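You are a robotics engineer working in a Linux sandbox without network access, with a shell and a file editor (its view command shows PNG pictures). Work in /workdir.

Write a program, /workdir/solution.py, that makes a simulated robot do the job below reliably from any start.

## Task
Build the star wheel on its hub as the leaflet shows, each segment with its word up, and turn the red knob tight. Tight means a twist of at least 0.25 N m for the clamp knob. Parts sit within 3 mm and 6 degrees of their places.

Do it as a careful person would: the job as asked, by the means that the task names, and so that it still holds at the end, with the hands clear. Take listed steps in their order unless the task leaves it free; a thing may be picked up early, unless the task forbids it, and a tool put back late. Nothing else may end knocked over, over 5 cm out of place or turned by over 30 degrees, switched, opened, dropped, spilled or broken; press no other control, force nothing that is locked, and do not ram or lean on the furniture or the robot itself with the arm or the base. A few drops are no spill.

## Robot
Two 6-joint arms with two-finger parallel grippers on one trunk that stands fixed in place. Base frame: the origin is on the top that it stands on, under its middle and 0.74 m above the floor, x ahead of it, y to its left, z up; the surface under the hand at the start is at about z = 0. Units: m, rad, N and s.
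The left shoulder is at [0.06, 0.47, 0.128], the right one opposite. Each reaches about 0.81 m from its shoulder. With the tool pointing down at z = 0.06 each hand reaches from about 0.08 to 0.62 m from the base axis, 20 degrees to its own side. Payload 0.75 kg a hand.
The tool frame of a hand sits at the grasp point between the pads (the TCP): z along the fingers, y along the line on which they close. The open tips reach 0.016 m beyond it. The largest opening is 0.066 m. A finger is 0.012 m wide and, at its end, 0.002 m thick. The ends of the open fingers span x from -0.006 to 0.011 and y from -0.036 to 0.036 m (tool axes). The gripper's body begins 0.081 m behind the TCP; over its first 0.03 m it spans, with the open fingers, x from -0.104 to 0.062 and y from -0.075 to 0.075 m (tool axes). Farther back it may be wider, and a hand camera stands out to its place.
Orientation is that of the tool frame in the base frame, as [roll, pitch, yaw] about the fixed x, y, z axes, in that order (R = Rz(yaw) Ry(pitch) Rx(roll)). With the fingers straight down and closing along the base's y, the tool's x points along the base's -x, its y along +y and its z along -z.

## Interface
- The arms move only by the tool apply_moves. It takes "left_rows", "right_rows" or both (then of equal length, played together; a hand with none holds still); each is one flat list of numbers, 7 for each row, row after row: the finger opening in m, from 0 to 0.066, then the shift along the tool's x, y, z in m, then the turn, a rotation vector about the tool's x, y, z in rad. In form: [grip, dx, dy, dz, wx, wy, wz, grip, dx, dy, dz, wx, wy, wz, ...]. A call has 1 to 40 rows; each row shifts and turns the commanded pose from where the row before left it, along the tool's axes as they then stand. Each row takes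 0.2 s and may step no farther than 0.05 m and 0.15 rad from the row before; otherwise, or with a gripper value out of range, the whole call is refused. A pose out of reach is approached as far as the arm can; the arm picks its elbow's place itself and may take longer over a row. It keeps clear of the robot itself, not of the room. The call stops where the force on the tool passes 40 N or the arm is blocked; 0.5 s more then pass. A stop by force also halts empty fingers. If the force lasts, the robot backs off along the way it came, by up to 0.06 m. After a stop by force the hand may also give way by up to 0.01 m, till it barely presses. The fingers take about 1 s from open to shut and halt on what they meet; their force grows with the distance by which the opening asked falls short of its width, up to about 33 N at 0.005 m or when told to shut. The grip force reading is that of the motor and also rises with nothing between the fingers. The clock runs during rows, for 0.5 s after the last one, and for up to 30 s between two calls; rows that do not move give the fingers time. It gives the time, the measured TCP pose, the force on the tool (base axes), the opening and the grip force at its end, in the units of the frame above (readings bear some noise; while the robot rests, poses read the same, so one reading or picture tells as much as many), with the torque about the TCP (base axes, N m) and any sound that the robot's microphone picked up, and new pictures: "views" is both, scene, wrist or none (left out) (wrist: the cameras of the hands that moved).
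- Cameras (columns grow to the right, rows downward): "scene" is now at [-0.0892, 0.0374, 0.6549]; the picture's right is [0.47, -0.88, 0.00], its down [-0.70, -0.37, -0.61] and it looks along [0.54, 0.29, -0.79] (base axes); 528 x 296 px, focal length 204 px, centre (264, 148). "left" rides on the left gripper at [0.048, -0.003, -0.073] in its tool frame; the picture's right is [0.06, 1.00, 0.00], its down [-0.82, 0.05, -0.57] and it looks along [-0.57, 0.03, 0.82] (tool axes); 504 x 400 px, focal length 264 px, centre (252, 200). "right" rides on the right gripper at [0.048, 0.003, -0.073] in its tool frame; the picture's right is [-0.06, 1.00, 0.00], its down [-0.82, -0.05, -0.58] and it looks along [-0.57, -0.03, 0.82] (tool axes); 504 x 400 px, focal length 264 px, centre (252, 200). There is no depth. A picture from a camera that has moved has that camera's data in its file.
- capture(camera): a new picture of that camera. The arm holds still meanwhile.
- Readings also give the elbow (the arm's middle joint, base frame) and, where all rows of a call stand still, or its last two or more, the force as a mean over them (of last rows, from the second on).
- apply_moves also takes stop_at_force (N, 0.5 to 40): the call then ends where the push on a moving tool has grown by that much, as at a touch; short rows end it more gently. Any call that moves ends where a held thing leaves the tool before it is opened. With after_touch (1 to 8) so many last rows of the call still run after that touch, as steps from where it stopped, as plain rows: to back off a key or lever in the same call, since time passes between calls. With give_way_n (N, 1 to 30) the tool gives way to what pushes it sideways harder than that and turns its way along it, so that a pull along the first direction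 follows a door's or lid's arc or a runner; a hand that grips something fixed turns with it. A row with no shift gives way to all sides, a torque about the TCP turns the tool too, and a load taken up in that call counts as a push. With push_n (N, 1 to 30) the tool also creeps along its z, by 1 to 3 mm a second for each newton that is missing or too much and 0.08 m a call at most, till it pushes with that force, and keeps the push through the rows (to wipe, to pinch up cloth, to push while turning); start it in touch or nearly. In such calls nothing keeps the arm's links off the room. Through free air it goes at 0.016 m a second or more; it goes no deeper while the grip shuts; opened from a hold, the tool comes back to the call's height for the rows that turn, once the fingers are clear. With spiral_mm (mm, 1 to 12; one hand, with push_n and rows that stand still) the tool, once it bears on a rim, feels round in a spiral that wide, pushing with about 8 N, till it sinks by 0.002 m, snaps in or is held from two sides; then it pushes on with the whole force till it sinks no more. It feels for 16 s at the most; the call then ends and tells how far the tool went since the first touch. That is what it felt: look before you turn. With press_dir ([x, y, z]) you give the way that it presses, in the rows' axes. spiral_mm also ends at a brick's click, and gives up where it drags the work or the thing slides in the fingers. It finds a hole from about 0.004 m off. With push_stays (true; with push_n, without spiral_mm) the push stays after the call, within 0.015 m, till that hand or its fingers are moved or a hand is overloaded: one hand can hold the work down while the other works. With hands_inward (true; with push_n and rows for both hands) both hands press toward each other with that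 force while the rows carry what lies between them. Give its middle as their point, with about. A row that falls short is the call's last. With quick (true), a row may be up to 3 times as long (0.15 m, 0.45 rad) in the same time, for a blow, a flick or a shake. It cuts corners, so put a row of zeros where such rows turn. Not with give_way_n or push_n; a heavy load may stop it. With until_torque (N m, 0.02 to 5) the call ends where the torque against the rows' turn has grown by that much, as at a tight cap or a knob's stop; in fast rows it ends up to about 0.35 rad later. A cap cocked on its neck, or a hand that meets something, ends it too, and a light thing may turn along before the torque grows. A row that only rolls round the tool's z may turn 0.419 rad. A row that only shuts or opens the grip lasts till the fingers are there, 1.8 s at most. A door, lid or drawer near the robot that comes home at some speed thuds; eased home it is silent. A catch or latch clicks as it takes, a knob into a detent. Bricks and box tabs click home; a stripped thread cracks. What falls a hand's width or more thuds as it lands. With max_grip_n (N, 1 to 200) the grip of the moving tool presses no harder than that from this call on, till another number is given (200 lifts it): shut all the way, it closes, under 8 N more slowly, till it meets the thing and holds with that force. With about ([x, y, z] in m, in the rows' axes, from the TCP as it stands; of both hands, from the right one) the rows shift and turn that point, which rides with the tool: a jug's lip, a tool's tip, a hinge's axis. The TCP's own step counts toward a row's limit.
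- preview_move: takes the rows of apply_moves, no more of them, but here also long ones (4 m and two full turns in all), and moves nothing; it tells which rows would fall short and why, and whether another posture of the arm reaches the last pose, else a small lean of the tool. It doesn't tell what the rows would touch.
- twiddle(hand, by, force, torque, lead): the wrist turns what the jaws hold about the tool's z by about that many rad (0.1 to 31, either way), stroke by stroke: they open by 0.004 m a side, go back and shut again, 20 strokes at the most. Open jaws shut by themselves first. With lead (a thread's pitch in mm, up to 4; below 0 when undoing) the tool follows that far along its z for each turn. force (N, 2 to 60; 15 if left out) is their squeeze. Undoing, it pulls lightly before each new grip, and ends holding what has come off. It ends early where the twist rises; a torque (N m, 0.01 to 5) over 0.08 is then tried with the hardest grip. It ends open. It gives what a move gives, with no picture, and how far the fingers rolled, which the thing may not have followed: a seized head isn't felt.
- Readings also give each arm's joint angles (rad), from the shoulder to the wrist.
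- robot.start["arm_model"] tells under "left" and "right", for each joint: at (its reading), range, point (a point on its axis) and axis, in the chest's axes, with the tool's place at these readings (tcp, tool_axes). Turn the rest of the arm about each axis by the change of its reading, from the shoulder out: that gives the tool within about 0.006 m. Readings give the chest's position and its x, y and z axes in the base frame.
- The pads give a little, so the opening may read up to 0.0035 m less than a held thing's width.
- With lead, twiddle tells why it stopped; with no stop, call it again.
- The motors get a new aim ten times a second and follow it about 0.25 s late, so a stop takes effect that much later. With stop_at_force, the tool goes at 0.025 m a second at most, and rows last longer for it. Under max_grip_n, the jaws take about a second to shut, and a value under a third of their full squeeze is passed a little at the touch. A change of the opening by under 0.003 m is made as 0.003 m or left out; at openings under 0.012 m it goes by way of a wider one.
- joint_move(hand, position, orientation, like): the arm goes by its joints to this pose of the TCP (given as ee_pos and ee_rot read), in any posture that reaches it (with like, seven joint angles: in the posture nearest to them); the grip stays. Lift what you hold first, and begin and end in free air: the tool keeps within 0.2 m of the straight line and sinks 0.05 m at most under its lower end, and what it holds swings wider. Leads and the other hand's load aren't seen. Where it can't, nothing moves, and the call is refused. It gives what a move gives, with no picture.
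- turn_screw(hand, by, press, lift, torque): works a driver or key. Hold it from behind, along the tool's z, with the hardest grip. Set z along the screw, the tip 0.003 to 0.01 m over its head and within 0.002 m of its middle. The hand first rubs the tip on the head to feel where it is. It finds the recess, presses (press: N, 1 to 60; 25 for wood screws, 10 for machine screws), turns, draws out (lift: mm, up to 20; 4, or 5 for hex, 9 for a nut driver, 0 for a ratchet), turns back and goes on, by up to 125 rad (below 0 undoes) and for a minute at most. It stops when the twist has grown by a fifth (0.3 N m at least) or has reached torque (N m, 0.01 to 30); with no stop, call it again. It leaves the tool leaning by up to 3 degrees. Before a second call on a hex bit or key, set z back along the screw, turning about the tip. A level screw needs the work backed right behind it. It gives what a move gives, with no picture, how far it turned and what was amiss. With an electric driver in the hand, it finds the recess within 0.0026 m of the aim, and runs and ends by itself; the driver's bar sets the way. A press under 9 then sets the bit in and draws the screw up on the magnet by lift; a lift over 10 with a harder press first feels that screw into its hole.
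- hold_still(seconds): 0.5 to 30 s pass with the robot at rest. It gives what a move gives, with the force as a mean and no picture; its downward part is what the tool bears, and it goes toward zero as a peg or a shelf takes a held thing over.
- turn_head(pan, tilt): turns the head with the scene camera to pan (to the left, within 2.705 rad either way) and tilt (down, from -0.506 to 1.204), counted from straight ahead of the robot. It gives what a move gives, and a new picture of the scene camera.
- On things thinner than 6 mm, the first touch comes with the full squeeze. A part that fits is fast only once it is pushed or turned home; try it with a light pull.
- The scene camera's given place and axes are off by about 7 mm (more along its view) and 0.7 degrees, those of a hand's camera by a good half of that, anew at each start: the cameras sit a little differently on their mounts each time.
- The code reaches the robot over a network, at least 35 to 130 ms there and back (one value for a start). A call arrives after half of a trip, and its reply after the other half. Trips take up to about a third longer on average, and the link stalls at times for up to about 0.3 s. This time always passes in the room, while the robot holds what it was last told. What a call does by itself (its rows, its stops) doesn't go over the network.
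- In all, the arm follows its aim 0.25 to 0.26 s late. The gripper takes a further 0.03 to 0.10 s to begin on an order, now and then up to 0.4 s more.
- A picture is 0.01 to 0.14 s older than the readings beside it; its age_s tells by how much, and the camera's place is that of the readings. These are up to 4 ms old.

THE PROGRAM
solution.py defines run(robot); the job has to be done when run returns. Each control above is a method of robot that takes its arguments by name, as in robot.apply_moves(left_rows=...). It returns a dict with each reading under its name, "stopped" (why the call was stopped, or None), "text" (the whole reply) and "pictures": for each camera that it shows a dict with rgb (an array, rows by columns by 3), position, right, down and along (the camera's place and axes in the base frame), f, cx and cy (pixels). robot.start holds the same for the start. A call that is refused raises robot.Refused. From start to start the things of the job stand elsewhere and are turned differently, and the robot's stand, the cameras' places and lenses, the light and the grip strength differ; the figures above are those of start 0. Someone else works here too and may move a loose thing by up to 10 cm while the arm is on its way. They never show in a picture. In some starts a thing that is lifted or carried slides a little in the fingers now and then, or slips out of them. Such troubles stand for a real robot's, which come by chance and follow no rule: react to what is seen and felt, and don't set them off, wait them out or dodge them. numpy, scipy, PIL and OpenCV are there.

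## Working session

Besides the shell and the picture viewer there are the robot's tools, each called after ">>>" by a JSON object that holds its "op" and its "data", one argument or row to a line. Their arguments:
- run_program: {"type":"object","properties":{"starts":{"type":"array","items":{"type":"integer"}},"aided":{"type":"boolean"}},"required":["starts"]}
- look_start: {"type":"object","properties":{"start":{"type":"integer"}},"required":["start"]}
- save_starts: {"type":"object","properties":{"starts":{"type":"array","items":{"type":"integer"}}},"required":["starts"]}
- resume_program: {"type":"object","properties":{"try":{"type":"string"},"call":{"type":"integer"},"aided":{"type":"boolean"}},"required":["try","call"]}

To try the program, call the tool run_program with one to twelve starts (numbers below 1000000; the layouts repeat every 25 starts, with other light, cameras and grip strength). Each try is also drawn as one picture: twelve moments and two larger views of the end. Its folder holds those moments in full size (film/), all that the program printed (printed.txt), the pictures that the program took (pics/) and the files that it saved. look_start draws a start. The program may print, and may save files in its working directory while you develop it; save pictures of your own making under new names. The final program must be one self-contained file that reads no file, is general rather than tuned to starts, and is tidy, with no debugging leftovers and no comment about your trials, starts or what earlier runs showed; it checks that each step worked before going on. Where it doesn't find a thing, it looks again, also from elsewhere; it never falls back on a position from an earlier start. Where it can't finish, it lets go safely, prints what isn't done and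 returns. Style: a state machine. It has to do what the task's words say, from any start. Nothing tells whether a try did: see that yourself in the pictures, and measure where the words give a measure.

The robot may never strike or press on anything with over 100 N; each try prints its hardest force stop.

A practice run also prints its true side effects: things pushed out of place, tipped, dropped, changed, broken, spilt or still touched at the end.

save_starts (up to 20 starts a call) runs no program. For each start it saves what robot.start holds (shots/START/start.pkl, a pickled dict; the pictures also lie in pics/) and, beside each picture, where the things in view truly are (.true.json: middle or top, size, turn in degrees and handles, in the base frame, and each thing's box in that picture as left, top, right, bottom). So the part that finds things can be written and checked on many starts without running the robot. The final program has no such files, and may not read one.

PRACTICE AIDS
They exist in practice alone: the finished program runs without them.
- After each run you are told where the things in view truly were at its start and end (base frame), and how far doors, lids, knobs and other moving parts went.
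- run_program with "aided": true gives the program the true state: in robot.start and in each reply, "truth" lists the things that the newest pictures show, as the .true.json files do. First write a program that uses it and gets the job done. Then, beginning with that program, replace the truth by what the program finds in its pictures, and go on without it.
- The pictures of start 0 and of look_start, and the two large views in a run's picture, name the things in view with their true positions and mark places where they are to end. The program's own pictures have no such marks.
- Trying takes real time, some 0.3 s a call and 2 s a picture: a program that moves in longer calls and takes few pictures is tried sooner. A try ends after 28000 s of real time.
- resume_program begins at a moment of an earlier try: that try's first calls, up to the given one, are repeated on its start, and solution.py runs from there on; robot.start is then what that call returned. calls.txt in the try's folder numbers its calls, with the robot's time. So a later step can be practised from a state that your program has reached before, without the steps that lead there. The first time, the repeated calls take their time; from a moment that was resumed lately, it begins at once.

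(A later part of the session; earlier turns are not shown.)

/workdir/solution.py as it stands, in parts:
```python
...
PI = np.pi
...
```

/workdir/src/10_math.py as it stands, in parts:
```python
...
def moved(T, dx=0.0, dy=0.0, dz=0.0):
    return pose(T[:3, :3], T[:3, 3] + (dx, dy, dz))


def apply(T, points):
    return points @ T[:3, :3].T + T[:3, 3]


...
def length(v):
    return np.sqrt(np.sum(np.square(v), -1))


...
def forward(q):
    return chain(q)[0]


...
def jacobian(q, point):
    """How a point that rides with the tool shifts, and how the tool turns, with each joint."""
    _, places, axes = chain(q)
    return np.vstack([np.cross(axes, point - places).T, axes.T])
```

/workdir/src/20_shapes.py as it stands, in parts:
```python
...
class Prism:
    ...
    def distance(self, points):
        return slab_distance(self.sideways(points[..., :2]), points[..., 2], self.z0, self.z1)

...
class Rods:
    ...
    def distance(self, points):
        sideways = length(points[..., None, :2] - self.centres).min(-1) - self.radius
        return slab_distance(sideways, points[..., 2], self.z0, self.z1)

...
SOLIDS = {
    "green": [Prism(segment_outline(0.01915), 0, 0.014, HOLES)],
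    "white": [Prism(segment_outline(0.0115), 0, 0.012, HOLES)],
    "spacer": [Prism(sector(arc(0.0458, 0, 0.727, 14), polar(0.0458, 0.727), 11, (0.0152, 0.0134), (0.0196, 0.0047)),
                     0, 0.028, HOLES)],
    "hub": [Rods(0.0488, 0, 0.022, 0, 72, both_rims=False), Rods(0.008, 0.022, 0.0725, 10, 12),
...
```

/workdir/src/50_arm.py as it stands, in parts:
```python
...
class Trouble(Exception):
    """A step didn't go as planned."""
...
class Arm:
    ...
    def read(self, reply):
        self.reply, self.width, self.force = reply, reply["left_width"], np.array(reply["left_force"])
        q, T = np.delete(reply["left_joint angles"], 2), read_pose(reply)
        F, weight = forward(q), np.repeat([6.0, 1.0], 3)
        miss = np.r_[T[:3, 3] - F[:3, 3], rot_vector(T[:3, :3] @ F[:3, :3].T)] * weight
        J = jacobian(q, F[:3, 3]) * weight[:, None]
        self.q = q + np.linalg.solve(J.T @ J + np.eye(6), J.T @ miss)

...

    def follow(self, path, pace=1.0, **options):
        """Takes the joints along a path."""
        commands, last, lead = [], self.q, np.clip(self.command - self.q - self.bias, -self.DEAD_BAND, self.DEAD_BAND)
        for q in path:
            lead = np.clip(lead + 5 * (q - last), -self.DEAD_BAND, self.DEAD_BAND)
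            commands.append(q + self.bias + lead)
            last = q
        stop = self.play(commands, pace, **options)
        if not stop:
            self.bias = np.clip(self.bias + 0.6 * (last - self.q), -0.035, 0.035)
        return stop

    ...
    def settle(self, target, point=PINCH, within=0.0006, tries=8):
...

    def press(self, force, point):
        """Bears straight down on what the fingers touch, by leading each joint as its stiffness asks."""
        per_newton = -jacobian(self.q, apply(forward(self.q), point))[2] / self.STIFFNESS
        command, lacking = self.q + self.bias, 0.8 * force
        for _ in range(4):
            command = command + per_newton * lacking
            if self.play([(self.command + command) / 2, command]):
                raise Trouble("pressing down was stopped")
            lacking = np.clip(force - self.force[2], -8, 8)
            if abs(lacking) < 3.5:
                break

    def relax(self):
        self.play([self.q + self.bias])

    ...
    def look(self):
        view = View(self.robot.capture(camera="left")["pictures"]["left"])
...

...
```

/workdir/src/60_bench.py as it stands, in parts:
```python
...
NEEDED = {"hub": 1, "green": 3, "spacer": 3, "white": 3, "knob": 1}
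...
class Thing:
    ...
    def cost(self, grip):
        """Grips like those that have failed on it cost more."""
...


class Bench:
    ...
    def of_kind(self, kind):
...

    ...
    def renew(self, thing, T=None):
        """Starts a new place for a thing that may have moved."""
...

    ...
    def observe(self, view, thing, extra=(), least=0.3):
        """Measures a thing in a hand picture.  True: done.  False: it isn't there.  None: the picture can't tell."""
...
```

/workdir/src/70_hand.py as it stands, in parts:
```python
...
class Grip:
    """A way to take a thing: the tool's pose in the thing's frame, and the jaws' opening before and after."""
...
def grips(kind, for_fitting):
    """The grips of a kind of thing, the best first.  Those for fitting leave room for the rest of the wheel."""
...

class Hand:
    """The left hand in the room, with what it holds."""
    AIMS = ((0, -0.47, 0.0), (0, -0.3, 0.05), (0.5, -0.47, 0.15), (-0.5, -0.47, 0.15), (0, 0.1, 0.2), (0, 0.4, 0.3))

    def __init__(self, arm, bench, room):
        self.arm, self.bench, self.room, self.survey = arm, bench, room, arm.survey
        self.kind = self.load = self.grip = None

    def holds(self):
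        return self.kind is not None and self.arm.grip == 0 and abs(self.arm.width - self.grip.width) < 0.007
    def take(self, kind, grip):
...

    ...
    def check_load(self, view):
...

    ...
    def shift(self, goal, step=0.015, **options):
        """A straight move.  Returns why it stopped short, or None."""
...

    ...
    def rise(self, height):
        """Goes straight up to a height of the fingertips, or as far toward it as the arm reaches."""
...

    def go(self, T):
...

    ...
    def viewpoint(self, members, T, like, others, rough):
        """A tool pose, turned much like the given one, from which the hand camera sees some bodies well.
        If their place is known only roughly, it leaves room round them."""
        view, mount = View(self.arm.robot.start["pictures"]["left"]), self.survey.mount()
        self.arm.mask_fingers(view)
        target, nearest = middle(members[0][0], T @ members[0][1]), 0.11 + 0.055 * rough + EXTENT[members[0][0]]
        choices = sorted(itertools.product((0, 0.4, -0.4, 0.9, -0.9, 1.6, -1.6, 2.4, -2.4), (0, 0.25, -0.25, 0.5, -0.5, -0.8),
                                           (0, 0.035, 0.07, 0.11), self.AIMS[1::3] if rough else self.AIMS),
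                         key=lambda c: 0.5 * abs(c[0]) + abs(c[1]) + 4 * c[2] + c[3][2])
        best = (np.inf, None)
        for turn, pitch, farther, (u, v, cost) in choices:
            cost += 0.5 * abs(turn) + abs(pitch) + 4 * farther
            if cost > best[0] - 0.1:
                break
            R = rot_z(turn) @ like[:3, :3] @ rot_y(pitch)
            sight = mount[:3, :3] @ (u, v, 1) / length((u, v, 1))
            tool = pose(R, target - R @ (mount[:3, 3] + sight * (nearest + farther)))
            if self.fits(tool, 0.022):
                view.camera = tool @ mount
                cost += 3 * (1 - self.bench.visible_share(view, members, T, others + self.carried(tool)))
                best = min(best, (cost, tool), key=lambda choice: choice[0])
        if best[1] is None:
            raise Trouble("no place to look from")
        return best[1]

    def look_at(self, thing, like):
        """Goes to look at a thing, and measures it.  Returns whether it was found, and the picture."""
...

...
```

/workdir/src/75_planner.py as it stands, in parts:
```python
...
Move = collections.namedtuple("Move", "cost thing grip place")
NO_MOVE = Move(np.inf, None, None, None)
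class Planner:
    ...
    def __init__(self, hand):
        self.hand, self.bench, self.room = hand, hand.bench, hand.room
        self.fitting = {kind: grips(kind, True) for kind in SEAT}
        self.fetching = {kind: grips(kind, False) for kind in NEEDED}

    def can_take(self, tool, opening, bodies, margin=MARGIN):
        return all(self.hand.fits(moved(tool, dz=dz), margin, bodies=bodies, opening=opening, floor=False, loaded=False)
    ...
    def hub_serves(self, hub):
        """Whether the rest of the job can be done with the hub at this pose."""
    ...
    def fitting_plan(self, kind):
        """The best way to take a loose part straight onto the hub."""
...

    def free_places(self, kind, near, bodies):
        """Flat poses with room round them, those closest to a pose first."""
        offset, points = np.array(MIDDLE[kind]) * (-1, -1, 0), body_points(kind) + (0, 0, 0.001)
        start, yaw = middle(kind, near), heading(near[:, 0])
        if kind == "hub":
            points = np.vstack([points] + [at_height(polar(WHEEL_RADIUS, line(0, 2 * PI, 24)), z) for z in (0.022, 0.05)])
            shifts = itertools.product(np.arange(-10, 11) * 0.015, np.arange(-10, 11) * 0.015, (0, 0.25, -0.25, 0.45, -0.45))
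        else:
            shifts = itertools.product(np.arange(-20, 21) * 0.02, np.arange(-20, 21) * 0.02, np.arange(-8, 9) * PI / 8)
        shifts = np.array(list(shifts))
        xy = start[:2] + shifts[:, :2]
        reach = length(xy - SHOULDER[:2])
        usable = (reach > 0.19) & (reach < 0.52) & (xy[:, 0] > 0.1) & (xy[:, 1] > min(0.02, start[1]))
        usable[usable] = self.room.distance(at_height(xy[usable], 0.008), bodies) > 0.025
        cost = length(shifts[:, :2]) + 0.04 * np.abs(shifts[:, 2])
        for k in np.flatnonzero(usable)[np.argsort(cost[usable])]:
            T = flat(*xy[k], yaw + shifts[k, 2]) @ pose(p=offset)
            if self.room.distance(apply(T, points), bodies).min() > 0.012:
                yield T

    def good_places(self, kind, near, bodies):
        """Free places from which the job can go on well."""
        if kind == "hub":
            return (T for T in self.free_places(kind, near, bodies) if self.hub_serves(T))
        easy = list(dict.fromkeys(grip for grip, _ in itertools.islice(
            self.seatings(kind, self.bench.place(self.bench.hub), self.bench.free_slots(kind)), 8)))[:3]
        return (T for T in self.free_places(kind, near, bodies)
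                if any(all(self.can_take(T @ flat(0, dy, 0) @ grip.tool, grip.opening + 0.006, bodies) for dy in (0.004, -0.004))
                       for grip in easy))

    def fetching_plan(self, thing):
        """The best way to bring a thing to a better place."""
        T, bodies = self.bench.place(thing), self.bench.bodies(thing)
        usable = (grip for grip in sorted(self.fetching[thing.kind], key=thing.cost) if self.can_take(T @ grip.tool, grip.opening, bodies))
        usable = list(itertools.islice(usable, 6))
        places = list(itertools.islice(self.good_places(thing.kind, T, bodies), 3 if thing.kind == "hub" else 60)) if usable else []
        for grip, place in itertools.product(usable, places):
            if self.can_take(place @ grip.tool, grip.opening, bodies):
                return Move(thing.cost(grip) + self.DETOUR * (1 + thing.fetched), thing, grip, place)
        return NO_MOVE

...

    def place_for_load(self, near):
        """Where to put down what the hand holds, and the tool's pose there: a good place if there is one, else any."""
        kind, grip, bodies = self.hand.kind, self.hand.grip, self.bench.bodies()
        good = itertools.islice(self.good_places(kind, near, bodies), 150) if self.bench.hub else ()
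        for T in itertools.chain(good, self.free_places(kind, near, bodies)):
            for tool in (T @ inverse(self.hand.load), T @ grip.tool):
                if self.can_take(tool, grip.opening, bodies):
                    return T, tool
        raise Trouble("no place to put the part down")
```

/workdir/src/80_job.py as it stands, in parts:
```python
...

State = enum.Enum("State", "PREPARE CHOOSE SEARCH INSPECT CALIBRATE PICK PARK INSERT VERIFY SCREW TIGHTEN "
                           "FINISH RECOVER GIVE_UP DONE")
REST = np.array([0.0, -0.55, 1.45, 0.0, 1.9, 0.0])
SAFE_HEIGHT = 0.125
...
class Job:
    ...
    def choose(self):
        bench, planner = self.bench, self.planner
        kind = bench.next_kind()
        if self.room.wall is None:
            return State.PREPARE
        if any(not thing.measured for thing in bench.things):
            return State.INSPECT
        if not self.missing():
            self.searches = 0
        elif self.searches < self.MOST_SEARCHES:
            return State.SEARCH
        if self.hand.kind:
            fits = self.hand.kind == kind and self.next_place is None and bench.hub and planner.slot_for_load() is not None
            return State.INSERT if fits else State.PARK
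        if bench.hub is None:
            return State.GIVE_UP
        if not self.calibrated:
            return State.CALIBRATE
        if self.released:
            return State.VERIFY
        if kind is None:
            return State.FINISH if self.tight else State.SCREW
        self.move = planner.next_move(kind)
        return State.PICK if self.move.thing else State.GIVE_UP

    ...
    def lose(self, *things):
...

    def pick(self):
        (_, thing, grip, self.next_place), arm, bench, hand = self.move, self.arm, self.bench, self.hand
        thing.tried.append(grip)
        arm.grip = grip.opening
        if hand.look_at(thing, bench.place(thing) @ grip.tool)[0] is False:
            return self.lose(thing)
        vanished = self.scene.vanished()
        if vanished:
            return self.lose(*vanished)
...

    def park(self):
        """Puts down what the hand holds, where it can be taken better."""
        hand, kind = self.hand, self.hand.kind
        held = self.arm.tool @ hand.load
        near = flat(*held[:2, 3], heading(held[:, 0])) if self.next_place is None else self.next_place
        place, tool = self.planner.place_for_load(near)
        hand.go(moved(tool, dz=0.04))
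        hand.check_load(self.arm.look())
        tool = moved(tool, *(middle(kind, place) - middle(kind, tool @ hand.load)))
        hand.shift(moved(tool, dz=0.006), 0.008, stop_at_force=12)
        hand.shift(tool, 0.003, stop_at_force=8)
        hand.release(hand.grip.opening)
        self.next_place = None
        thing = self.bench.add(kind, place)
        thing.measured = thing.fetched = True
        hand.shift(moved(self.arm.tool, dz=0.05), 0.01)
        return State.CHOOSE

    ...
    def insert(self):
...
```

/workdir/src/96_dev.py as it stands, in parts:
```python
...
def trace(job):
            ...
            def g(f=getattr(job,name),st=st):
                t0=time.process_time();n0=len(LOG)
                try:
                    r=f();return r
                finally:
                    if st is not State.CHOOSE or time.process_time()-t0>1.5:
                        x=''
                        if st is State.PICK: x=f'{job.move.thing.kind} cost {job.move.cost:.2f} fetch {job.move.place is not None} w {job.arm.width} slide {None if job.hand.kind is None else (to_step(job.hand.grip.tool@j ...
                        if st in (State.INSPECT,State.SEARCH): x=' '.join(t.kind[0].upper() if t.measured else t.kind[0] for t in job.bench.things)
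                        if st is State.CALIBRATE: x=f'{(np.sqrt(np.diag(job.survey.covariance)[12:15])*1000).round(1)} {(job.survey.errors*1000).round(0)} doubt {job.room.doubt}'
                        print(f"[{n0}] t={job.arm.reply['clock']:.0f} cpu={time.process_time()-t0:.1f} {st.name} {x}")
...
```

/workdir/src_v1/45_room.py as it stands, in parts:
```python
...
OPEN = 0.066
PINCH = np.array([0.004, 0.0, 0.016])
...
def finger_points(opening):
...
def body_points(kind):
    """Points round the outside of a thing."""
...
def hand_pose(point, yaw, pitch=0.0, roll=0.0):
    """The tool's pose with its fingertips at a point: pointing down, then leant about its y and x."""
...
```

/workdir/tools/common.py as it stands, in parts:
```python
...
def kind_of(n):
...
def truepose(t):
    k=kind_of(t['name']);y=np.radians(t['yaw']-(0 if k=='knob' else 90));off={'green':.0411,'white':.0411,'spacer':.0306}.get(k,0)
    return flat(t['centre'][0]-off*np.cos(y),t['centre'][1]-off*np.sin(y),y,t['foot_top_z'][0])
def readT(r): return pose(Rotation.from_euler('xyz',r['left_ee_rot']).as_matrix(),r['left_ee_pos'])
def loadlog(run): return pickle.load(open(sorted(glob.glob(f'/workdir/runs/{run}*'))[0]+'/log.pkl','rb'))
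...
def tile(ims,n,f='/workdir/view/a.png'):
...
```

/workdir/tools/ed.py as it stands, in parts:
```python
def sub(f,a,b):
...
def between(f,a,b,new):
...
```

```bash
cd /workdir && python3 - <<'E'
import sys;sys.path.insert(0,'tools')
from ed import *
sub('50_arm.py','''    def follow(self, path, pace=1.0, **options):
        """Takes the joints along a path."""''','''    def follow(self, path, pace=1.0, bearing=0.0, **options):
        """Takes the joints along a path, the fingertips bearing down with so many newtons."""''')
sub('50_arm.py','commands.append(q + self.bias + lead)','commands.append(q + self.bias + lead + bearing * self.per_newton(q, PINCH))')
sub('50_arm.py','        if not stop:\n            self.bias','        if not stop and not bearing:\n            self.bias')
sub('50_arm.py','''    def press(self, force, point):
        """Bears straight down on what the fingers touch, by leading each joint as its stiffness asks."""
        per_newton = -jacobian(self.q, apply(forward(self.q), point))[2] / self.STIFFNESS
''','''    def per_newton(self, q, point):
        """How far the command has to lead the joints for each newton with which a point presses down."""
        return -jacobian(q, apply(forward(q), point))[2] / self.STIFFNESS

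    def press(self, force, point):
        """Bears straight down on what the fingers touch."""
        per_newton = self.per_newton(self.q, point)
''')
sub('70_hand.py','''class Hand:
''','''def drags(kind):
    """Ways to set both fingertips on a flat part, to slide it over the mat.  They have no width."""
    found = []
    for yaw, pitch in itertools.product(np.arange(16) * PI / 8, np.radians((0, 20, -20, 35, -35, 50, -50))):
        tool = hand_pose((0.045, 0, SOLIDS[kind][0].z1 + 0.0045 * abs(np.sin(pitch))), yaw, pitch)
        found.append(Grip(tool, None, 0.02, 0.4 + 0.3 * abs(pitch)))
    return found


class Hand:
''')
sub('75_planner.py','''        self.fetching = {kind: grips(kind, False) for kind in NEEDED}
''','''        self.fetching = {kind: grips(kind, False) for kind in NEEDED}
        self.dragging = {kind: drags(kind) if kind in ("green", "white") else [] for kind in NEEDED}
''')
sub('75_planner.py','def free_places(self, kind, near, bodies):','def free_places(self, kind, near, bodies, turning=True):')
sub('75_planner.py','np.arange(-20, 21) * 0.02, np.arange(-8, 9) * PI / 8)','np.arange(-20, 21) * 0.02, np.arange(-8, 9) * PI / 8 if turning else [0])')
sub('75_planner.py','def good_places(self, kind, near, bodies):','def good_places(self, kind, near, bodies, turning=True):')
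sub('75_planner.py','''        return (T for T in self.free_places(kind, near, bodies)
                if any''','''        return (T for T in self.free_places(kind, near, bodies, turning)
                if any''')
between('75_planner.py','    def fetching_plan(','    def place_for_load(','''    def can_slide(self, kind, start, goal, bodies):
        points = apply(start, body_points(kind) + (0, 0, 0.001))
        least = min(0.004, self.room.distance(points, bodies).min() - 0.001)
        return all(self.room.distance(points + t * (goal - start)[:3, 3], bodies).min() > least for t in np.linspace(0, 1, 12))

    def fetching_plan(self, thing, lifting):
        """The best way to bring a thing to a better place, by lifting or by dragging it."""
        kind, T, bodies = thing.kind, self.bench.place(thing), self.bench.bodies(thing)
        choices = sorted((self.fetching if lifting else self.dragging)[kind], key=thing.cost)
        usable = list(itertools.islice((grip for grip in choices if self.can_take(T @ grip.tool, grip.opening, bodies)), 6))
        places = (goal for goal in self.good_places(kind, T, bodies, lifting) if lifting or self.can_slide(kind, T, goal, bodies))
        for place in itertools.islice(places, 60 if usable else 0):
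            for grip in usable:
                if grip.cost < usable[0].cost + 0.25 and self.can_take(place @ grip.tool, grip.opening, bodies):
                    return Move(thing.cost(grip) + self.DETOUR * (1 + thing.fetched), thing, grip, place)
        return NO_MOVE

    def next_move(self, kind):
        hub = self.bench.hub
        move = NO_MOVE if self.hub_serves(self.bench.place(hub)) else self.fetching_plan(hub, True)
        if move.cost < 3:
            return move
        move = self.fitting_plan(kind)
        others = [self.fetching_plan(thing, lifting) for thing in self.bench.of_kind(kind) for lifting in (True, False)
                  if move.cost > self.DETOUR + 0.05]
        return min([move] + others, key=lambda move: move.cost)

''')
sub('80_job.py','CALIBRATE PICK PARK INSERT VERIFY SCREW TIGHTEN "\n                           "FINISH','CALIBRATE REACH GRASP DRAG PARK INSERT VERIFY "\n                           "SCREW TIGHTEN FINISH')
sub('80_job.py','State.PICK if','State.REACH if')
between('80_job.py','    def pick(self):','    def park(self):','''    def reach(self):
        """Brings the fingers just above a thing, and measures it anew on the way."""
        (_, thing, grip, _), arm, bench, hand = self.move, self.arm, self.bench, self.hand
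        thing.tried.append(grip)
        arm.grip = OPEN
        if hand.look_at(thing, bench.place(thing) @ grip.tool)[0] is False:
            return self.lose(thing)
        vanished = self.scene.vanished()
        if vanished:
            return self.lose(*vanished)
        tool = bench.place(thing) @ grip.tool
        if not self.planner.can_take(tool, grip.opening, bench.bodies(thing), 0.002):
            return State.CHOOSE
        above = max(solid.z1 for solid in SOLIDS[thing.kind]) - apply(tool, finger_points(grip.opening))[:, 2].min()
        arm.grip = grip.opening
        hand.go(moved(tool, dz=above + 0.028))
        hand.shift(moved(tool, dz=above + 0.006), 0.008)
        if bench.observe(arm.look(), thing, least=0.1) is False:
            return self.lose(thing)
        if length((bench.place(thing) @ grip.tool - tool)[:3, 3]) > 0.005:
            hand.rise(SAFE_HEIGHT)
            return State.CHOOSE
        arm.settle(moved(bench.place(thing) @ grip.tool, dz=above + 0.004), within=0.001)
        return State.GRASP if grip.width else State.DRAG

    def grasp(self):
        (_, thing, grip, place), arm, hand = self.move, self.arm, self.hand
        tool = self.bench.place(thing) @ grip.tool
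        if hand.shift(tool, 0.004, stop_at_force=15):
            raise Trouble("the fingers met something on their way down")
        arm.settle(tool, within=0.0012, tries=3)
        hand.take(thing.kind, grip)
        self.bench.things.remove(thing)
        self.next_place = place
        if hand.shift(moved(arm.tool, dz=0.045), 0.01):
            raise Trouble("lifting was stopped")
        hand.check_load(arm.look())
        return State.CHOOSE

    def drag(self):
        """Slides a flat part to where the hand can take it."""
        (_, thing, grip, place), arm, hand = self.move, self.arm, self.hand
        hand.shift(self.bench.place(thing) @ grip.tool, 0.002, stop_at_force=10)
        thing.measured, thing.fetched = False, True
        self.bench.renew(thing, place)
        stop = hand.shift(arm.tool, bearing=8) or hand.shift(place @ grip.tool, 0.008, bearing=8)
        print("    drag", arm.force)
        arm.relax()
        if stop or hand.shift(moved(arm.tool, dz=0.045), 0.01):
            raise Trouble("dragging was stopped")
        return State.CHOOSE

''')
sub('96_dev.py',"if st is State.PICK:","if st in (State.GRASP,State.DRAG):")
sub('96_dev.py',"if st is not State.CHOOSE or","if st not in (State.CHOOSE,State.REACH,State.VERIFY,State.INSPECT) or")
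E
(python3 tools/t19.py $(seq 0 12) > /tmp/a.txt 2>&1 &  python3 tools/t19.py $(seq 13 24) > /tmp/b.txt 2>&1; wait); cat /tmp/a.txt /tmp/b.txt | grep F; ./mk.sh
```

```text
0  g0.0 g0.0 [F green 0.3 d=0.03] g0.5 s0.0 s0.0 s0.0 w0.0 w0.3 w0.3 k0.0
1  g0.0 g0.0 [F green 0.5 d=0.06] g0.0 s0.0 s0.0 s0.2 w0.0 w0.0 [F white 0.5 d=0.15] w0.0 k0.0
4  [F hub 0.5 d=0.08](3s) g0.0 g0.3 g0.3 s0.0 s0.2 s0.2 w0.0 w0.3 [F white 0.5 d=0.13] w0.6 k0.2
5  g0.0 g0.2 [F green 0.3 d=0.04] g0.0 s0.0 s0.0 s0.0 w0.0 w0.0 w0.6 k0.0
7  g0.0 g0.3 [F green 0.3 d=0.03] g0.0 s0.0 s0.0 s0.0 w0.0 w0.0 w0.3 k0.0
9  g0.0 g0.0 g0.5 s0.0 s0.0 s0.3 w0.0 w0.0 [F white 0.5 d=0.16] w0.3 k0.0
10  g0.0 g0.2 [F green 0.3 d=0.04] g0.3 s0.0 s0.0 s0.2 w0.0 w0.0 [F white 0.3 d=0.11] w0.3 k0.0
12  g0.0 g0.0 g0.7 s0.0 s0.0 s0.0 w0.0 w0.0 [F white 0.5 d=0.18] w0.0 k0.0
14  g0.0 g0.0 g0.2 s0.0 s0.0 s0.2 w0.0 w0.2 [F white 0.6 d=0.18] w0.0 k0.0
20  g0.0 g0.3 [F green 0.3 d=0.04] g0.0 s0.0 s0.0 s0.0 w0.0 w0.0 w0.6 k0.0
21  g0.0 g0.0 g0.3 s0.0 s0.0 s0.0 w0.0 w0.0 [F white 0.6 d=0.22] w0.0 k0.0
22  g0.0 g0.2 g0.3 s0.0 s0.0 s0.0 w0.3 w0.6 [F white 0.3 d=0.11] w0.0 k0.0
24  g0.0 g0.0 [F green 0.0 d=0.00] g0.3 s0.0 s0.0 s0.0 w0.0 w0.0 [F white 0.6 d=0.20] w0.3 k0.0
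1929 solution.py
```

>>> {"op": "run_program", "data": {
  "starts": [0,24,4],
  "aided": true
}}

```text
start 0: the program ran to its end; ended at 723 s after 577 calls; force stops 0; side effects: none; picture: runs/019_start0/film.png
truly, at the start (base frame, m): star wheel hub middle [0.367, 0.235, 0.046], turned -53.0 degrees; green star segment middle [0.2, 0.386, 0.007], turned -172.0 degrees; spacer block middle [0.27, 0.095, 0.014], turned 113.0 degrees; white star segment middle [0.241, -0.02, 0.006], turned 11.0 degrees; green star segment middle [0.329, 0.411, 0.007], turned -95.0 degrees; spacer block middle [0.491, 0.273, 0.014], turned 17.0 degrees; white star segment middle [0.379, -0.009, 0.006], turned 100.0 degrees; green star segment middle [0.449, 0.434, 0.007], turned 112.0 degrees; spacer block middle [0.234, 0.19, 0.014], turned -166.0 degrees; white star segment middle [0.503, 0.03, 0.006], turned -89.0 degrees; clamp knob middle [0.498, 0.147, 0.018], turned 88.0 degrees; solenoid coil middle [0.396, -0.268, 0.015], turned -90.0 degrees; valve island leaflet middle [0.666, -0.452, 0.133], turned -90.0 degrees; blue valve middle [0.292, -0.268, 0.013], turned -90.0 degrees; fittings block middle [0.432, -0.698, 0.01], turned -90.0 degrees; pressure gauge middle [0.46, -0.733, 0.039], turned -90.0 degrees
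truly, at the end (base frame, m): star wheel hub middle [0.365, 0.235, 0.046], turned -49.0 degrees; white star segment middle [0.404, 0.222, 0.07], turned 71.0 degrees; green star segment middle [0.334, 0.207, 0.029], turned -48.0 degrees; white star segment middle [0.357, 0.274, 0.07], turned -168.0 degrees; green star segment middle [0.356, 0.275, 0.029], turned -168.0 degrees; white star segment middle [0.335, 0.207, 0.07], turned -49.0 degrees; clamp knob middle [0.365, 0.235, 0.094], turned 84.0 degrees; solenoid coil middle [0.396, -0.268, 0.015], turned -90.0 degrees; valve island leaflet middle [0.666, -0.452, 0.133], turned -90.0 degrees; blue valve middle [0.292, -0.268, 0.013], turned -90.0 degrees; fittings block middle [0.432, -0.698, 0.01], turned -90.0 degrees; pressure gauge middle [0.46, -0.733, 0.039], turned -90.0 degrees; solenoid coil middle [0.396, -0.208, 0.015], turned -90.0 degrees; red valve middle [0.292, -0.208, 0.013], turned -90.0 degrees; solenoid coil middle [0.396, -0.148, 0.015], turned -90.0 degrees; green valve middle [0.292, -0.148, 0.013], turned -90.0 degrees
64(0.021750912044080112), 2)
[173] t=207 cpu=0.0 GRASP spacer cost 0.00 fetch False w 0.0265 slide [  0.   1.   2.  10.   8. -32.]
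    enter 0.0723 [-0.3 -0.9  0.4]
    then 0.0723
[177] t=234 cpu=1.9 INSERT 
    seen (np.float64(0.03620642409826735), 0)
[213] t=249 cpu=0.0 GRASP spacer cost 0.00 fetch False w 0.0266 slide [  0.   1.   2.   9.   8. -11.]
    enter 0.0706 [-1.   0.4 -0.6]
    then 0.0707
[217] t=276 cpu=2.2 INSERT 
    seen (np.float64(0.036105853799668804), 1)
[253] t=288 cpu=0.0 GRASP spacer cost 0.00 fetch False w 0.0266 slide [ 0. -2.  1. -5.  3. 23.]
    enter 0.0724 [-0.6  0.3 -0.2]
    then 0.0723
[257] t=314 cpu=1.5 INSERT 
    seen (np.float64(0.03637970296970412), 2)
[293] t=328 cpu=0.1 GRASP white cost 0.00 fetch False w 0.051 slide [-1.  0. -1. 11. -1.  1.]
    enter 0.0722 [-1.5  1.3 -0.3]
    then 0.0721
[299] t=359 cpu=2.1 INSERT 
    seen (np.float64(0.0644932999830664), 0)
[336] t=373 cpu=0.3 GRASP white cost 0.17 fetch False w 0.0525 slide [ -3.   2.   3.   8.  28. -23.]
    enter 0.0723 [1.5 0.6 0.7]
    then 0.0725
[343] t=394 cpu=1.3 INSERT 
    seen (np.float64(0.06424360017162752), 1)
[375] t=411 cpu=0.0 GRASP white cost 0.30 fetch False w 0.0524 slide [ 0.  0.  1. -6. -0. -5.]
    enter 0.0711 [ 0.9 -0.8  0.1]
    then 0.0711
[380] t=437 cpu=2.6 INSERT 
    seen (np.float64(0.06420115642270496), 2)
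[415] t=453 cpu=0.5 GRASP knob cost 0.00 fetch False w 0.04 slide [ -0.   0.   2.  16. -14.   3.]
    enter 0.0846 [-0.1 -0.2  1.2]
    then 0.0849
[419] t=476 cpu=4.2 INSERT 
    seen (np.float64(0.08497371721803341), np.float64(0.0))
[440] t=478 cpu=1.8 VERIFY 
    knob True (np.float64(0.08518317807804925), np.float64(0.0))
    stroke 0.08407654161638735 False 0.07103151701729078 [-0.7  0.8 18.2]
    stroke 0.08282940251969843 False 0.08007002185837793 [-1.1  0.4 20.9]
    stroke 0.08157943627763599 False 0.08259805342135114 [-0.4  0.9 18.5]
    stroke 0.08033116250620578 False 0.07883766291451307 [-0.9  0.2 18.2]
    stroke 0.0790792881787419 False 0.08293868419971619 [-1.  -0.9 25.5]
    stroke 0.07782970363446252 False 0.05507905464253283 [ 2.5 -1.2 23.8]
    stroke 0.07657840190864655 False 0.10393912203717116 [ 2.4 -2.  23.2]
    stroke 0.07614110394017351 True None [0.  0.  1.1]
[442] t=686 cpu=3.0 SCREW 
    twists [0.3  0.32 0.43]
[547] t=713 cpu=0.2 TIGHTEN 
    knob True (np.float64(0.07567010824120267), np.float64(0.3333333333333333))
The star wheel is built and its knob is tight.
[575] t=723 cpu=2.7 FINISH

start 24: the program ran to its end; ended at 887 s after 688 calls; force stops 0; side effects: none; picture: runs/019_start24/film.png
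truly, at the start (base frame, m): star wheel hub middle [0.379, 0.22, 0.046], turned 160.0 degrees; green star segment middle [0.255, 0.479, 0.007], turned -31.0 degrees; spacer block middle [0.262, 0.137, 0.014], turned -125.0 degrees; white star segment middle [0.156, 0.136, 0.006], turned -94.0 degrees; green star segment middle [0.396, 0.437, 0.007], turned -92.0 degrees; spacer block middle [0.207, 0.262, 0.014], turned 109.0 degrees; white star segment middle [0.355, -0.023, 0.006], turned -122.0 degrees; green star segment middle [0.488, 0.473, 0.007], turned -93.0 degrees; spacer block middle [0.51, 0.241, 0.014], turned 74.0 degrees; white star segment middle [0.531, -0.057, 0.006], turned 95.0 degrees; clamp knob middle [0.516, 0.124, 0.018], turned 97.0 degrees; green valve middle [0.292, -0.148, 0.013], turned -90.0 degrees; solenoid coil middle [0.396, -0.148, 0.015], turned -90.0 degrees; red valve middle [0.292, -0.208, 0.013], turned -90.0 degrees; solenoid coil middle [0.396, -0.208, 0.015], turned -90.0 degrees; blue valve middle [0.292, -0.268, 0.013], turned -90.0 degrees
truly, at the end (base frame, m): star wheel hub middle [0.383, 0.219, 0.046], turned 163.0 degrees; white star segment middle [0.343, 0.21, 0.07], turned -76.0 degrees; green star segment middle [0.394, 0.258, 0.029], turned 164.0 degrees; white star segment middle [0.395, 0.259, 0.07], turned 164.0 degrees; green star segment middle [0.343, 0.21, 0.029], turned -77.0 degrees; white star segment middle [0.411, 0.189, 0.07], turned 43.0 degrees; clamp knob middle [0.383, 0.219, 0.094], turned 56.0 degrees; blue valve middle [0.292, -0.268, 0.013], turned -90.0 degrees; solenoid coil middle [0.396, -0.268, 0.015], turned -90.0 degrees; red valve middle [0.292, -0.208, 0.013], turned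 -90.0 degrees; fittings block middle [0.432, -0.698, 0.01], turned -90.0 degrees; solenoid coil middle [0.396, -0.208, 0.015], turned -90.0 degrees; pressure gauge middle [0.46, -0.733, 0.039], turned -90.0 degrees; valve island leaflet middle [0.666, -0.452, 0.133], turned -90.0 degrees; green valve middle [0.292, -0.148, 0.013], turned -90.0 degrees; solenoid coil middle [0.396, -0.148, 0.015], turned -90.0 degrees
5]
    then 0.0719
[258] t=325 cpu=1.5 INSERT 
    seen (np.float64(0.036055965939349635), 1)
[298] t=342 cpu=0.0 GRASP spacer cost 0.00 fetch False w 0.0264 slide [ 0. -1.  1. -6.  2. 37.]
    enter 0.0722 [ 0.1 -0.7  0.3]
    then 0.0722
[302] t=369 cpu=2.7 INSERT 
    seen (np.float64(0.03642017293180321), 0)
[338] t=384 cpu=0.0 GRASP white cost 0.00 fetch False w 0.0512 slide [-1.  0.  2.  2.  7. -3.]
    enter 0.0709 [ 0.7 -0.9  0.9]
    then 0.0708
[343] t=409 cpu=2.5 INSERT 
    seen (np.float64(0.06454007554833137), 1)
The white segment is no longer where it was.
[370] t=418 cpu=0.1 SEARCH K W H w
[383] t=436 cpu=0.5 GRASP white cost 0.00 fetch False w 0.0524 slide [-2. -0.  3.  0. 21.  3.]
    enter 0.0722 [0.5 0.1 0.9]
    then 0.0719
[387] t=465 cpu=4.5 INSERT 
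    seen (np.float64(0.0641322954020395), 0)
    drag [ 3.5 -4.6  5.8]
[425] t=486 cpu=0.1 DRAG white cost 1.26 fetch True w 0.0196 slide None
[439] t=504 cpu=0.0 GRASP white cost 0.30 fetch False w 0.0524 slide [ 0.  0.  1.  3. -4. -2.]
    enter 0.0719 [-1.2  0.1  0.2]
    then 0.0719
[443] t=530 cpu=2.5 INSERT 
    seen (np.float64(0.06420908885764923), 2)
The knob is no longer where it was.
[475] t=546 cpu=0.1 SEARCH H k
The knob is no longer where it was.
[483] t=565 cpu=0.1 SEARCH H k
The knob is no longer where it was.
[494] t=581 cpu=0.1 SEARCH H k
[508] t=601 cpu=0.0 GRASP knob cost 0.17 fetch False w 0.04 slide [ 0.  1. -1. 43. -8. -1.]
    enter 0.0858 [-0.9 -0.4  8.8]
    then 0.0855
[512] t=625 cpu=3.8 INSERT 
    seen (np.float64(0.08440703366863732), np.float64(0.0))
[537] t=627 cpu=1.8 VERIFY 
    knob True (np.float64(0.08441597881416077), np.float64(0.0))
    stroke 0.08319197392022301 False 0.08255160423238252 [-1.4  0.9 21.5]
    stroke 0.08194359316800033 False 0.04174802004237099 [-1.1 -0.3 23. ]
    stroke 0.08069454887407938 False 0.004013316220665125 [-1.6  2.6 22.6]
    stroke 0.07944538905560623 False 0.05347671165998819 [-1.5 -0.4 20. ]
    stroke 0.07819669448410715 False 0.06101439860762508 [-1.9  0.4 21.7]
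    stroke 0.0769437087609299 False 0.06978933988904035 [-1.2 -0.8 21. ]
    stroke 0.076 False 0.06846860107259416 [-1.  -0.1 24.6]
    stroke 0.076 True None [0.  0.6 0.8]
[539] t=842 cpu=2.6 SCREW 
    twists [0.31 0.34 0.32 0.41]
[653] t=868 cpu=0.2 TIGHTEN 
    knob False False
    knob False False
    knob True (np.float64(0.07630847250009506), np.float64(0.3333333333333333))
The star wheel is built and its knob is tight.
[682] t=887 cpu=8.4 FINISH

start 4: the program ran to its end; ended at 466 s after 340 calls; force stops 0; side effects: none; picture: runs/019_start4/film.png
truly, at the start (base frame, m): star wheel hub middle [0.139, 0.335, 0.046], turned -53.0 degrees; green star segment middle [0.308, 0.481, 0.007], turned -98.0 degrees; spacer block middle [0.318, 0.01, 0.014], turned 102.0 degrees; white star segment middle [0.214, -0.045, 0.006], turned -54.0 degrees; green star segment middle [0.468, 0.311, 0.007], turned -33.0 degrees; spacer block middle [0.319, 0.342, 0.014], turned 18.0 degrees; white star segment middle [0.363, 0.157, 0.006], turned -95.0 degrees; green star segment middle [0.519, 0.509, 0.007], turned 85.0 degrees; spacer block middle [0.343, 0.269, 0.014], turned 174.0 degrees; white star segment middle [0.46, -0.026, 0.006], turned -39.0 degrees; clamp knob middle [0.488, 0.183, 0.018], turned -148.0 degrees; solenoid coil middle [0.396, -0.268, 0.015], turned -90.0 degrees; valve island leaflet middle [0.666, -0.452, 0.133], turned -90.0 degrees; blue valve middle [0.292, -0.268, 0.013], turned -90.0 degrees; fittings block middle [0.432, -0.698, 0.01], turned -90.0 degrees; solenoid coil middle [0.396, -0.208, 0.015], turned -90.0 degrees
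truly, at the end (base frame, m): star wheel hub middle [0.216, 0.291, 0.046], turned -51.0 degrees; green star segment middle [0.209, 0.331, 0.029], turned -171.0 degrees; spacer block middle [0.192, 0.272, 0.05], turned -51.0 degrees; white star segment middle [0.214, -0.045, 0.006], turned -54.0 degrees; green star segment middle [0.254, 0.276, 0.029], turned 69.0 degrees; spacer block middle [0.244, 0.28, 0.05], turned 69.0 degrees; white star segment middle [0.363, 0.155, 0.006], turned -96.0 degrees; green star segment middle [0.184, 0.265, 0.029], turned -52.0 degrees; spacer block middle [0.368, 0.243, 0.015], turned 108.0 degrees; white star segment middle [0.46, -0.026, 0.006], turned -39.0 degrees; clamp knob middle [0.488, 0.183, 0.018], turned -148.0 degrees; solenoid coil middle [0.396, -0.268, 0.015], turned -90.0 degrees; valve island leaflet middle [0.666, -0.452, 0.133], turned -90.0 degrees; blue valve middle [0.292, -0.268, 0.013], turned -90.0 degrees; fittings block middle [0.432, -0.698, 0.01], turned -90.0 degrees; solenoid coil middle [0.396, -0.208, 0.015], turned -90.0 degrees
=120 cpu=0.1 SEARCH G K W S S G S W W h
[69] t=127 cpu=1.8 INSPECT G K W S S G S W W H
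    enter 0.0718 [-0.3  1.1  1.7]
    then 0.0718
[73] t=156 cpu=0.4 INSERT 
    seen (np.float64(0.0216985459603404), 2)
[106] t=171 cpu=0.0 GRASP green cost 0.35 fetch False w 0.0372 slide [-2.  0.  2.  1. 15. -9.]
    enter 0.0708 [-0.1 -0.6  0.9]
    then 0.0704
[110] t=196 cpu=0.5 INSERT 
    seen (np.float64(0.021582323161683646), 0)
[145] t=209 cpu=0.0 GRASP green cost 0.65 fetch False w 0.0355 slide [ 1.  1.  1.  1. -0. -6.]
    enter 0.0723 [-0.3  0.7  1.5]
    then 0.0722
[149] t=241 cpu=1.8 INSERT 
    seen (np.float64(0.02164945907600097), 1)
[184] t=253 cpu=0.0 GRASP spacer cost 0.00 fetch False w 0.0264 slide [  0.   1.   0.   0.  -4. -32.]
[188] t=257 cpu=0.8 INSERT 
INSERT: a move ended early: stopped in row 15 (left hand): the held thing left the tool; the commanded pose is now the measured one
[189] t=262 cpu=0.0 RECOVER 
[193] t=265 cpu=0.1 SEARCH K W S S W W H s
[199] t=276 cpu=0.1 SEARCH K W S S W W H s
INSPECT: no free way to a place
[202] t=279 cpu=0.0 RECOVER 
[204] t=280 cpu=0.1 SEARCH K W S S W W H s
[210] t=293 cpu=0.1 SEARCH K W S S W W H s
[217] t=306 cpu=0.1 SEARCH K W S S W W H s
INSPECT: a move ended early: out of reach
[222] t=319 cpu=0.0 RECOVER 
[225] t=328 cpu=0.1 SEARCH K W S S W W H s
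[232] t=346 cpu=0.1 SEARCH K W S S W W H s
[239] t=362 cpu=0.1 SEARCH K W S S W W H s
[253] t=379 cpu=0.0 GRASP spacer cost 0.00 fetch False w 0.0268 slide [  0.   2.   1.  12.   1. -26.]
    enter 0.0716 [-0.1 -0.3  0.8]
    then 0.0717
[257] t=403 cpu=1.1 INSERT 
    seen (np.float64(0.036007744936578406), 2)
[294] t=418 cpu=0.0 GRASP spacer cost 0.17 fetch False w 0.0268 slide [  0.   2.   1.  -6.   5. -71.]
[299] t=426 cpu=1.8 INSERT 
[301] t=434 cpu=0.2 PARK 
[313] t=442 cpu=0.1 GRASP spacer cost 0.17 fetch False w 0.027 slide [  0.   3.   1.  -0.   5. -63.]
    enter 0.0712 [ 0.3 -0.2  1.5]
    then 0.0712
[317] t=460 cpu=1.4 INSERT 
    seen (np.float64(0.035853407947195465), 1)
Not done: 1 x spacer not on the hub.
Not done: 3 x white segment not on the hub.
Not done: 1 x knob not on the hub.
Not done: the knob isn't tight.
[339] t=466 cpu=0.0 GIVE_UP 
  note 188 apply_moves ['stopped in row 15 (left hand): the held thing left the tool; the commanded pose is now the measured one']
  note 221 apply_moves ["left hand out of reach, approached as far as the arm can: row 1 (row 1: the arm would meet the robot's body; short by 0.024 m and 0.087 rad)"]
```

```bash
cd /workdir && grep -v "enter\|then\|seen" runs/019_start4/printed.txt | head -14 | cut -c1-200; python3 - <<'E'
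import sys;sys.path.insert(0,'tools')
from common import *
L=loadlog('019_start4')
for i in range(186,191):
    n,kw,r=L[i];print(i,n,r.get('clock'),r.get('left_ee_pos'),r.get('left_width'),r['stopped'],[(t['centre'],t['yaw'],t['tilt'],t['foot_top_z']) for t in r.get('truth',[]) if kind_of(t['name'])=='spacer'])
ims=[]
for i in range(187,215):
    n,kw,r=L[i]
    if not r.get('pictures'): continue
    p=list(r['pictures'].values())[0];im=p['rgb'][:400,:504].copy();cv2.putText(im,f'{i}',(5,18),0,.55,(255,0,255),2);ims.append(im)
tile(ims[:6],3)
L=loadlog('019_start24')
prev={}
for i,(n,kw,r) in enumerate(L):
    if 360<i<372 or 470<i<480 : print(i,n,kw.get('camera'),r.get('clock'),r.get('left_ee_pos'),[(t['centre']) for t in r.get('truth',[]) if kind_of(t['name']) in('white','knob') and t['centre'][2]<.03])
E
```

```text
[1] t=3 cpu=0.1 PREPARE 
[5] t=4 cpu=0.3 SEARCH g k w s g s g s w h w
[21] t=57 cpu=1.7 CALIBRATE [0.4 0.4 0.7] [ -0.  -4.   5.  10.  69. -77.   0.   1.   3.  10.  -2.   0.   1.   1.  -2.   1.  -2.   6.] doubt 0.006
[33] t=57 cpu=2.4 CHOOSE 
[39] t=74 cpu=0.0 GRASP hub cost 1.12 fetch True w 0.0156 slide [-0. -0.  0.  0.  0.  0.]
[43] t=81 cpu=0.1 PARK 
[56] t=96 cpu=0.0 GRASP green cost 0.00 fetch False w 0.035 slide [-1.  0.  1.  2. -8. -3.]
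The hub is no longer where it was.
[60] t=112 cpu=0.5 INSERT 
[67] t=120 cpu=0.1 SEARCH G K W S S G S W W h
[69] t=127 cpu=1.8 INSPECT G K W S S G S W W H
[73] t=156 cpu=0.4 INSERT 
[106] t=171 cpu=0.0 GRASP green cost 0.35 fetch False w 0.0372 slide [-2.  0.  2.  1. 15. -9.]
[110] t=196 cpu=0.5 INSERT 
186 apply_moves 252.6 [0.3348, 0.2627, 0.0787] 0.0264 None [([0.318, 0.01, 0.014], 102.0, 0, [0.0, 0.028]), ([0.319, 0.342, 0.014], 18.0, 0, [0.0, 0.028]), ([0.341, 0.268, 0.058], 172.0, 0, [0.044, 0.072])]
187 capture None None None None [([0.318, 0.01, 0.014], 102.0, 0, [0.0, 0.028]), ([0.319, 0.342, 0.014], 18.0, 0, [0.0, 0.028]), ([0.341, 0.268, 0.058], 172.0, 0, [0.044, 0.072])]
188 apply_moves 256.9 [0.3319, 0.261, 0.1096] 0.0 stopped in row 15 (left hand): the held thing left the tool; the commanded pose is now the measured one [([0.318, 0.01, 0.014], 102.0, 0, [0.0, 0.028]), ([0.319, 0.342, 0.014], 18.0, 0, [0.0, 0.028]), ([0.376, 0.237, 0.019], 112.0, 109, [-0.005, 0.044])]
189 hold_still 258.4 [0.3319, 0.261, 0.1096] 0.0 None [([0.318, 0.01, 0.014], 102.0, 0, [0.0, 0.028]), ([0.319, 0.342, 0.014], 18.0, 0, [0.0, 0.028]), ([0.368, 0.243, 0.015], 108.0, 90, [-0.006, 0.036])]
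190 apply_moves 259.2 [0.332, 0.261, 0.1097] 0.0 None [([0.318, 0.01, 0.014], 102.0, 0, [0.0, 0.028]), ([0.319, 0.342, 0.014], 18.0, 0, [0.0, 0.028]), ([0.368, 0.243, 0.015], 108.0, 90, [-0.006, 0.036])]
361 apply_moves None 405.3 [0.3273, 0.216, 0.0907] [[0.355, -0.023, 0.006], [0.531, -0.057, 0.006], [0.516, 0.124, 0.018]]
362 capture left None None [[0.355, -0.023, 0.006], [0.531, -0.057, 0.006], [0.516, 0.124, 0.018]]
363 apply_moves None 406.3 [0.3276, 0.216, 0.085] [[0.355, -0.023, 0.006], [0.531, -0.057, 0.006], [0.516, 0.124, 0.018]]
364 apply_moves None 407.3 [0.3275, 0.2169, 0.0838] [[0.355, -0.023, 0.006], [0.531, -0.057, 0.006], [0.516, 0.124, 0.018]]
365 apply_moves None 408.9 [0.3244, 0.217, 0.1424] [[0.355, -0.023, 0.006], [0.531, -0.057, 0.006], [0.516, 0.124, 0.018]]
366 apply_moves None 409.9 [0.3662, 0.2181, 0.1594] [[0.355, -0.023, 0.006], [0.531, -0.057, 0.006], [0.516, 0.124, 0.018]]
367 capture left None None [[0.355, -0.023, 0.006], [0.531, -0.057, 0.006], [0.516, 0.124, 0.018]]
368 apply_moves None 412.9 [0.3497, -0.0141, 0.1096] [[0.355, -0.023, 0.006], [0.531, -0.057, 0.006], [0.516, 0.124, 0.018]]
369 capture left None None [[0.355, -0.023, 0.006], [0.531, -0.057, 0.006], [0.516, 0.124, 0.018]]
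370 apply_moves None 417.7 [0.2483, 0.4693, 0.4105] [[0.355, -0.023, 0.006], [0.531, -0.057, 0.006], [0.516, 0.124, 0.018]]
371 capture scene None None [[0.355, -0.023, 0.006], [0.531, -0.057, 0.006], [0.516, 0.124, 0.018]]
471 apply_moves None 538.9 [0.5208, 0.1277, 0.0813] [[0.516, 0.124, 0.018]]
472 apply_moves None 540.0 [0.5187, 0.1332, 0.054] [[0.516, 0.124, 0.018]]
473 capture left None None [[0.516, 0.124, 0.018]]
474 apply_moves None 541.7 [0.5203, 0.133, 0.0853] [[0.516, 0.124, 0.018]]
475 apply_moves None 545.5 [0.2484, 0.4679, 0.4106] [[0.516, 0.124, 0.018]]
476 capture scene None None [[0.516, 0.124, 0.018]]
477 apply_moves None 549.5 [0.4782, 0.1042, 0.1338] [[0.516, 0.124, 0.018]]
478 capture left None None [[0.516, 0.124, 0.018]]
479 apply_moves None 554.3 [0.508, 0.1788, 0.1143] [[0.516, 0.124, 0.018]]
```

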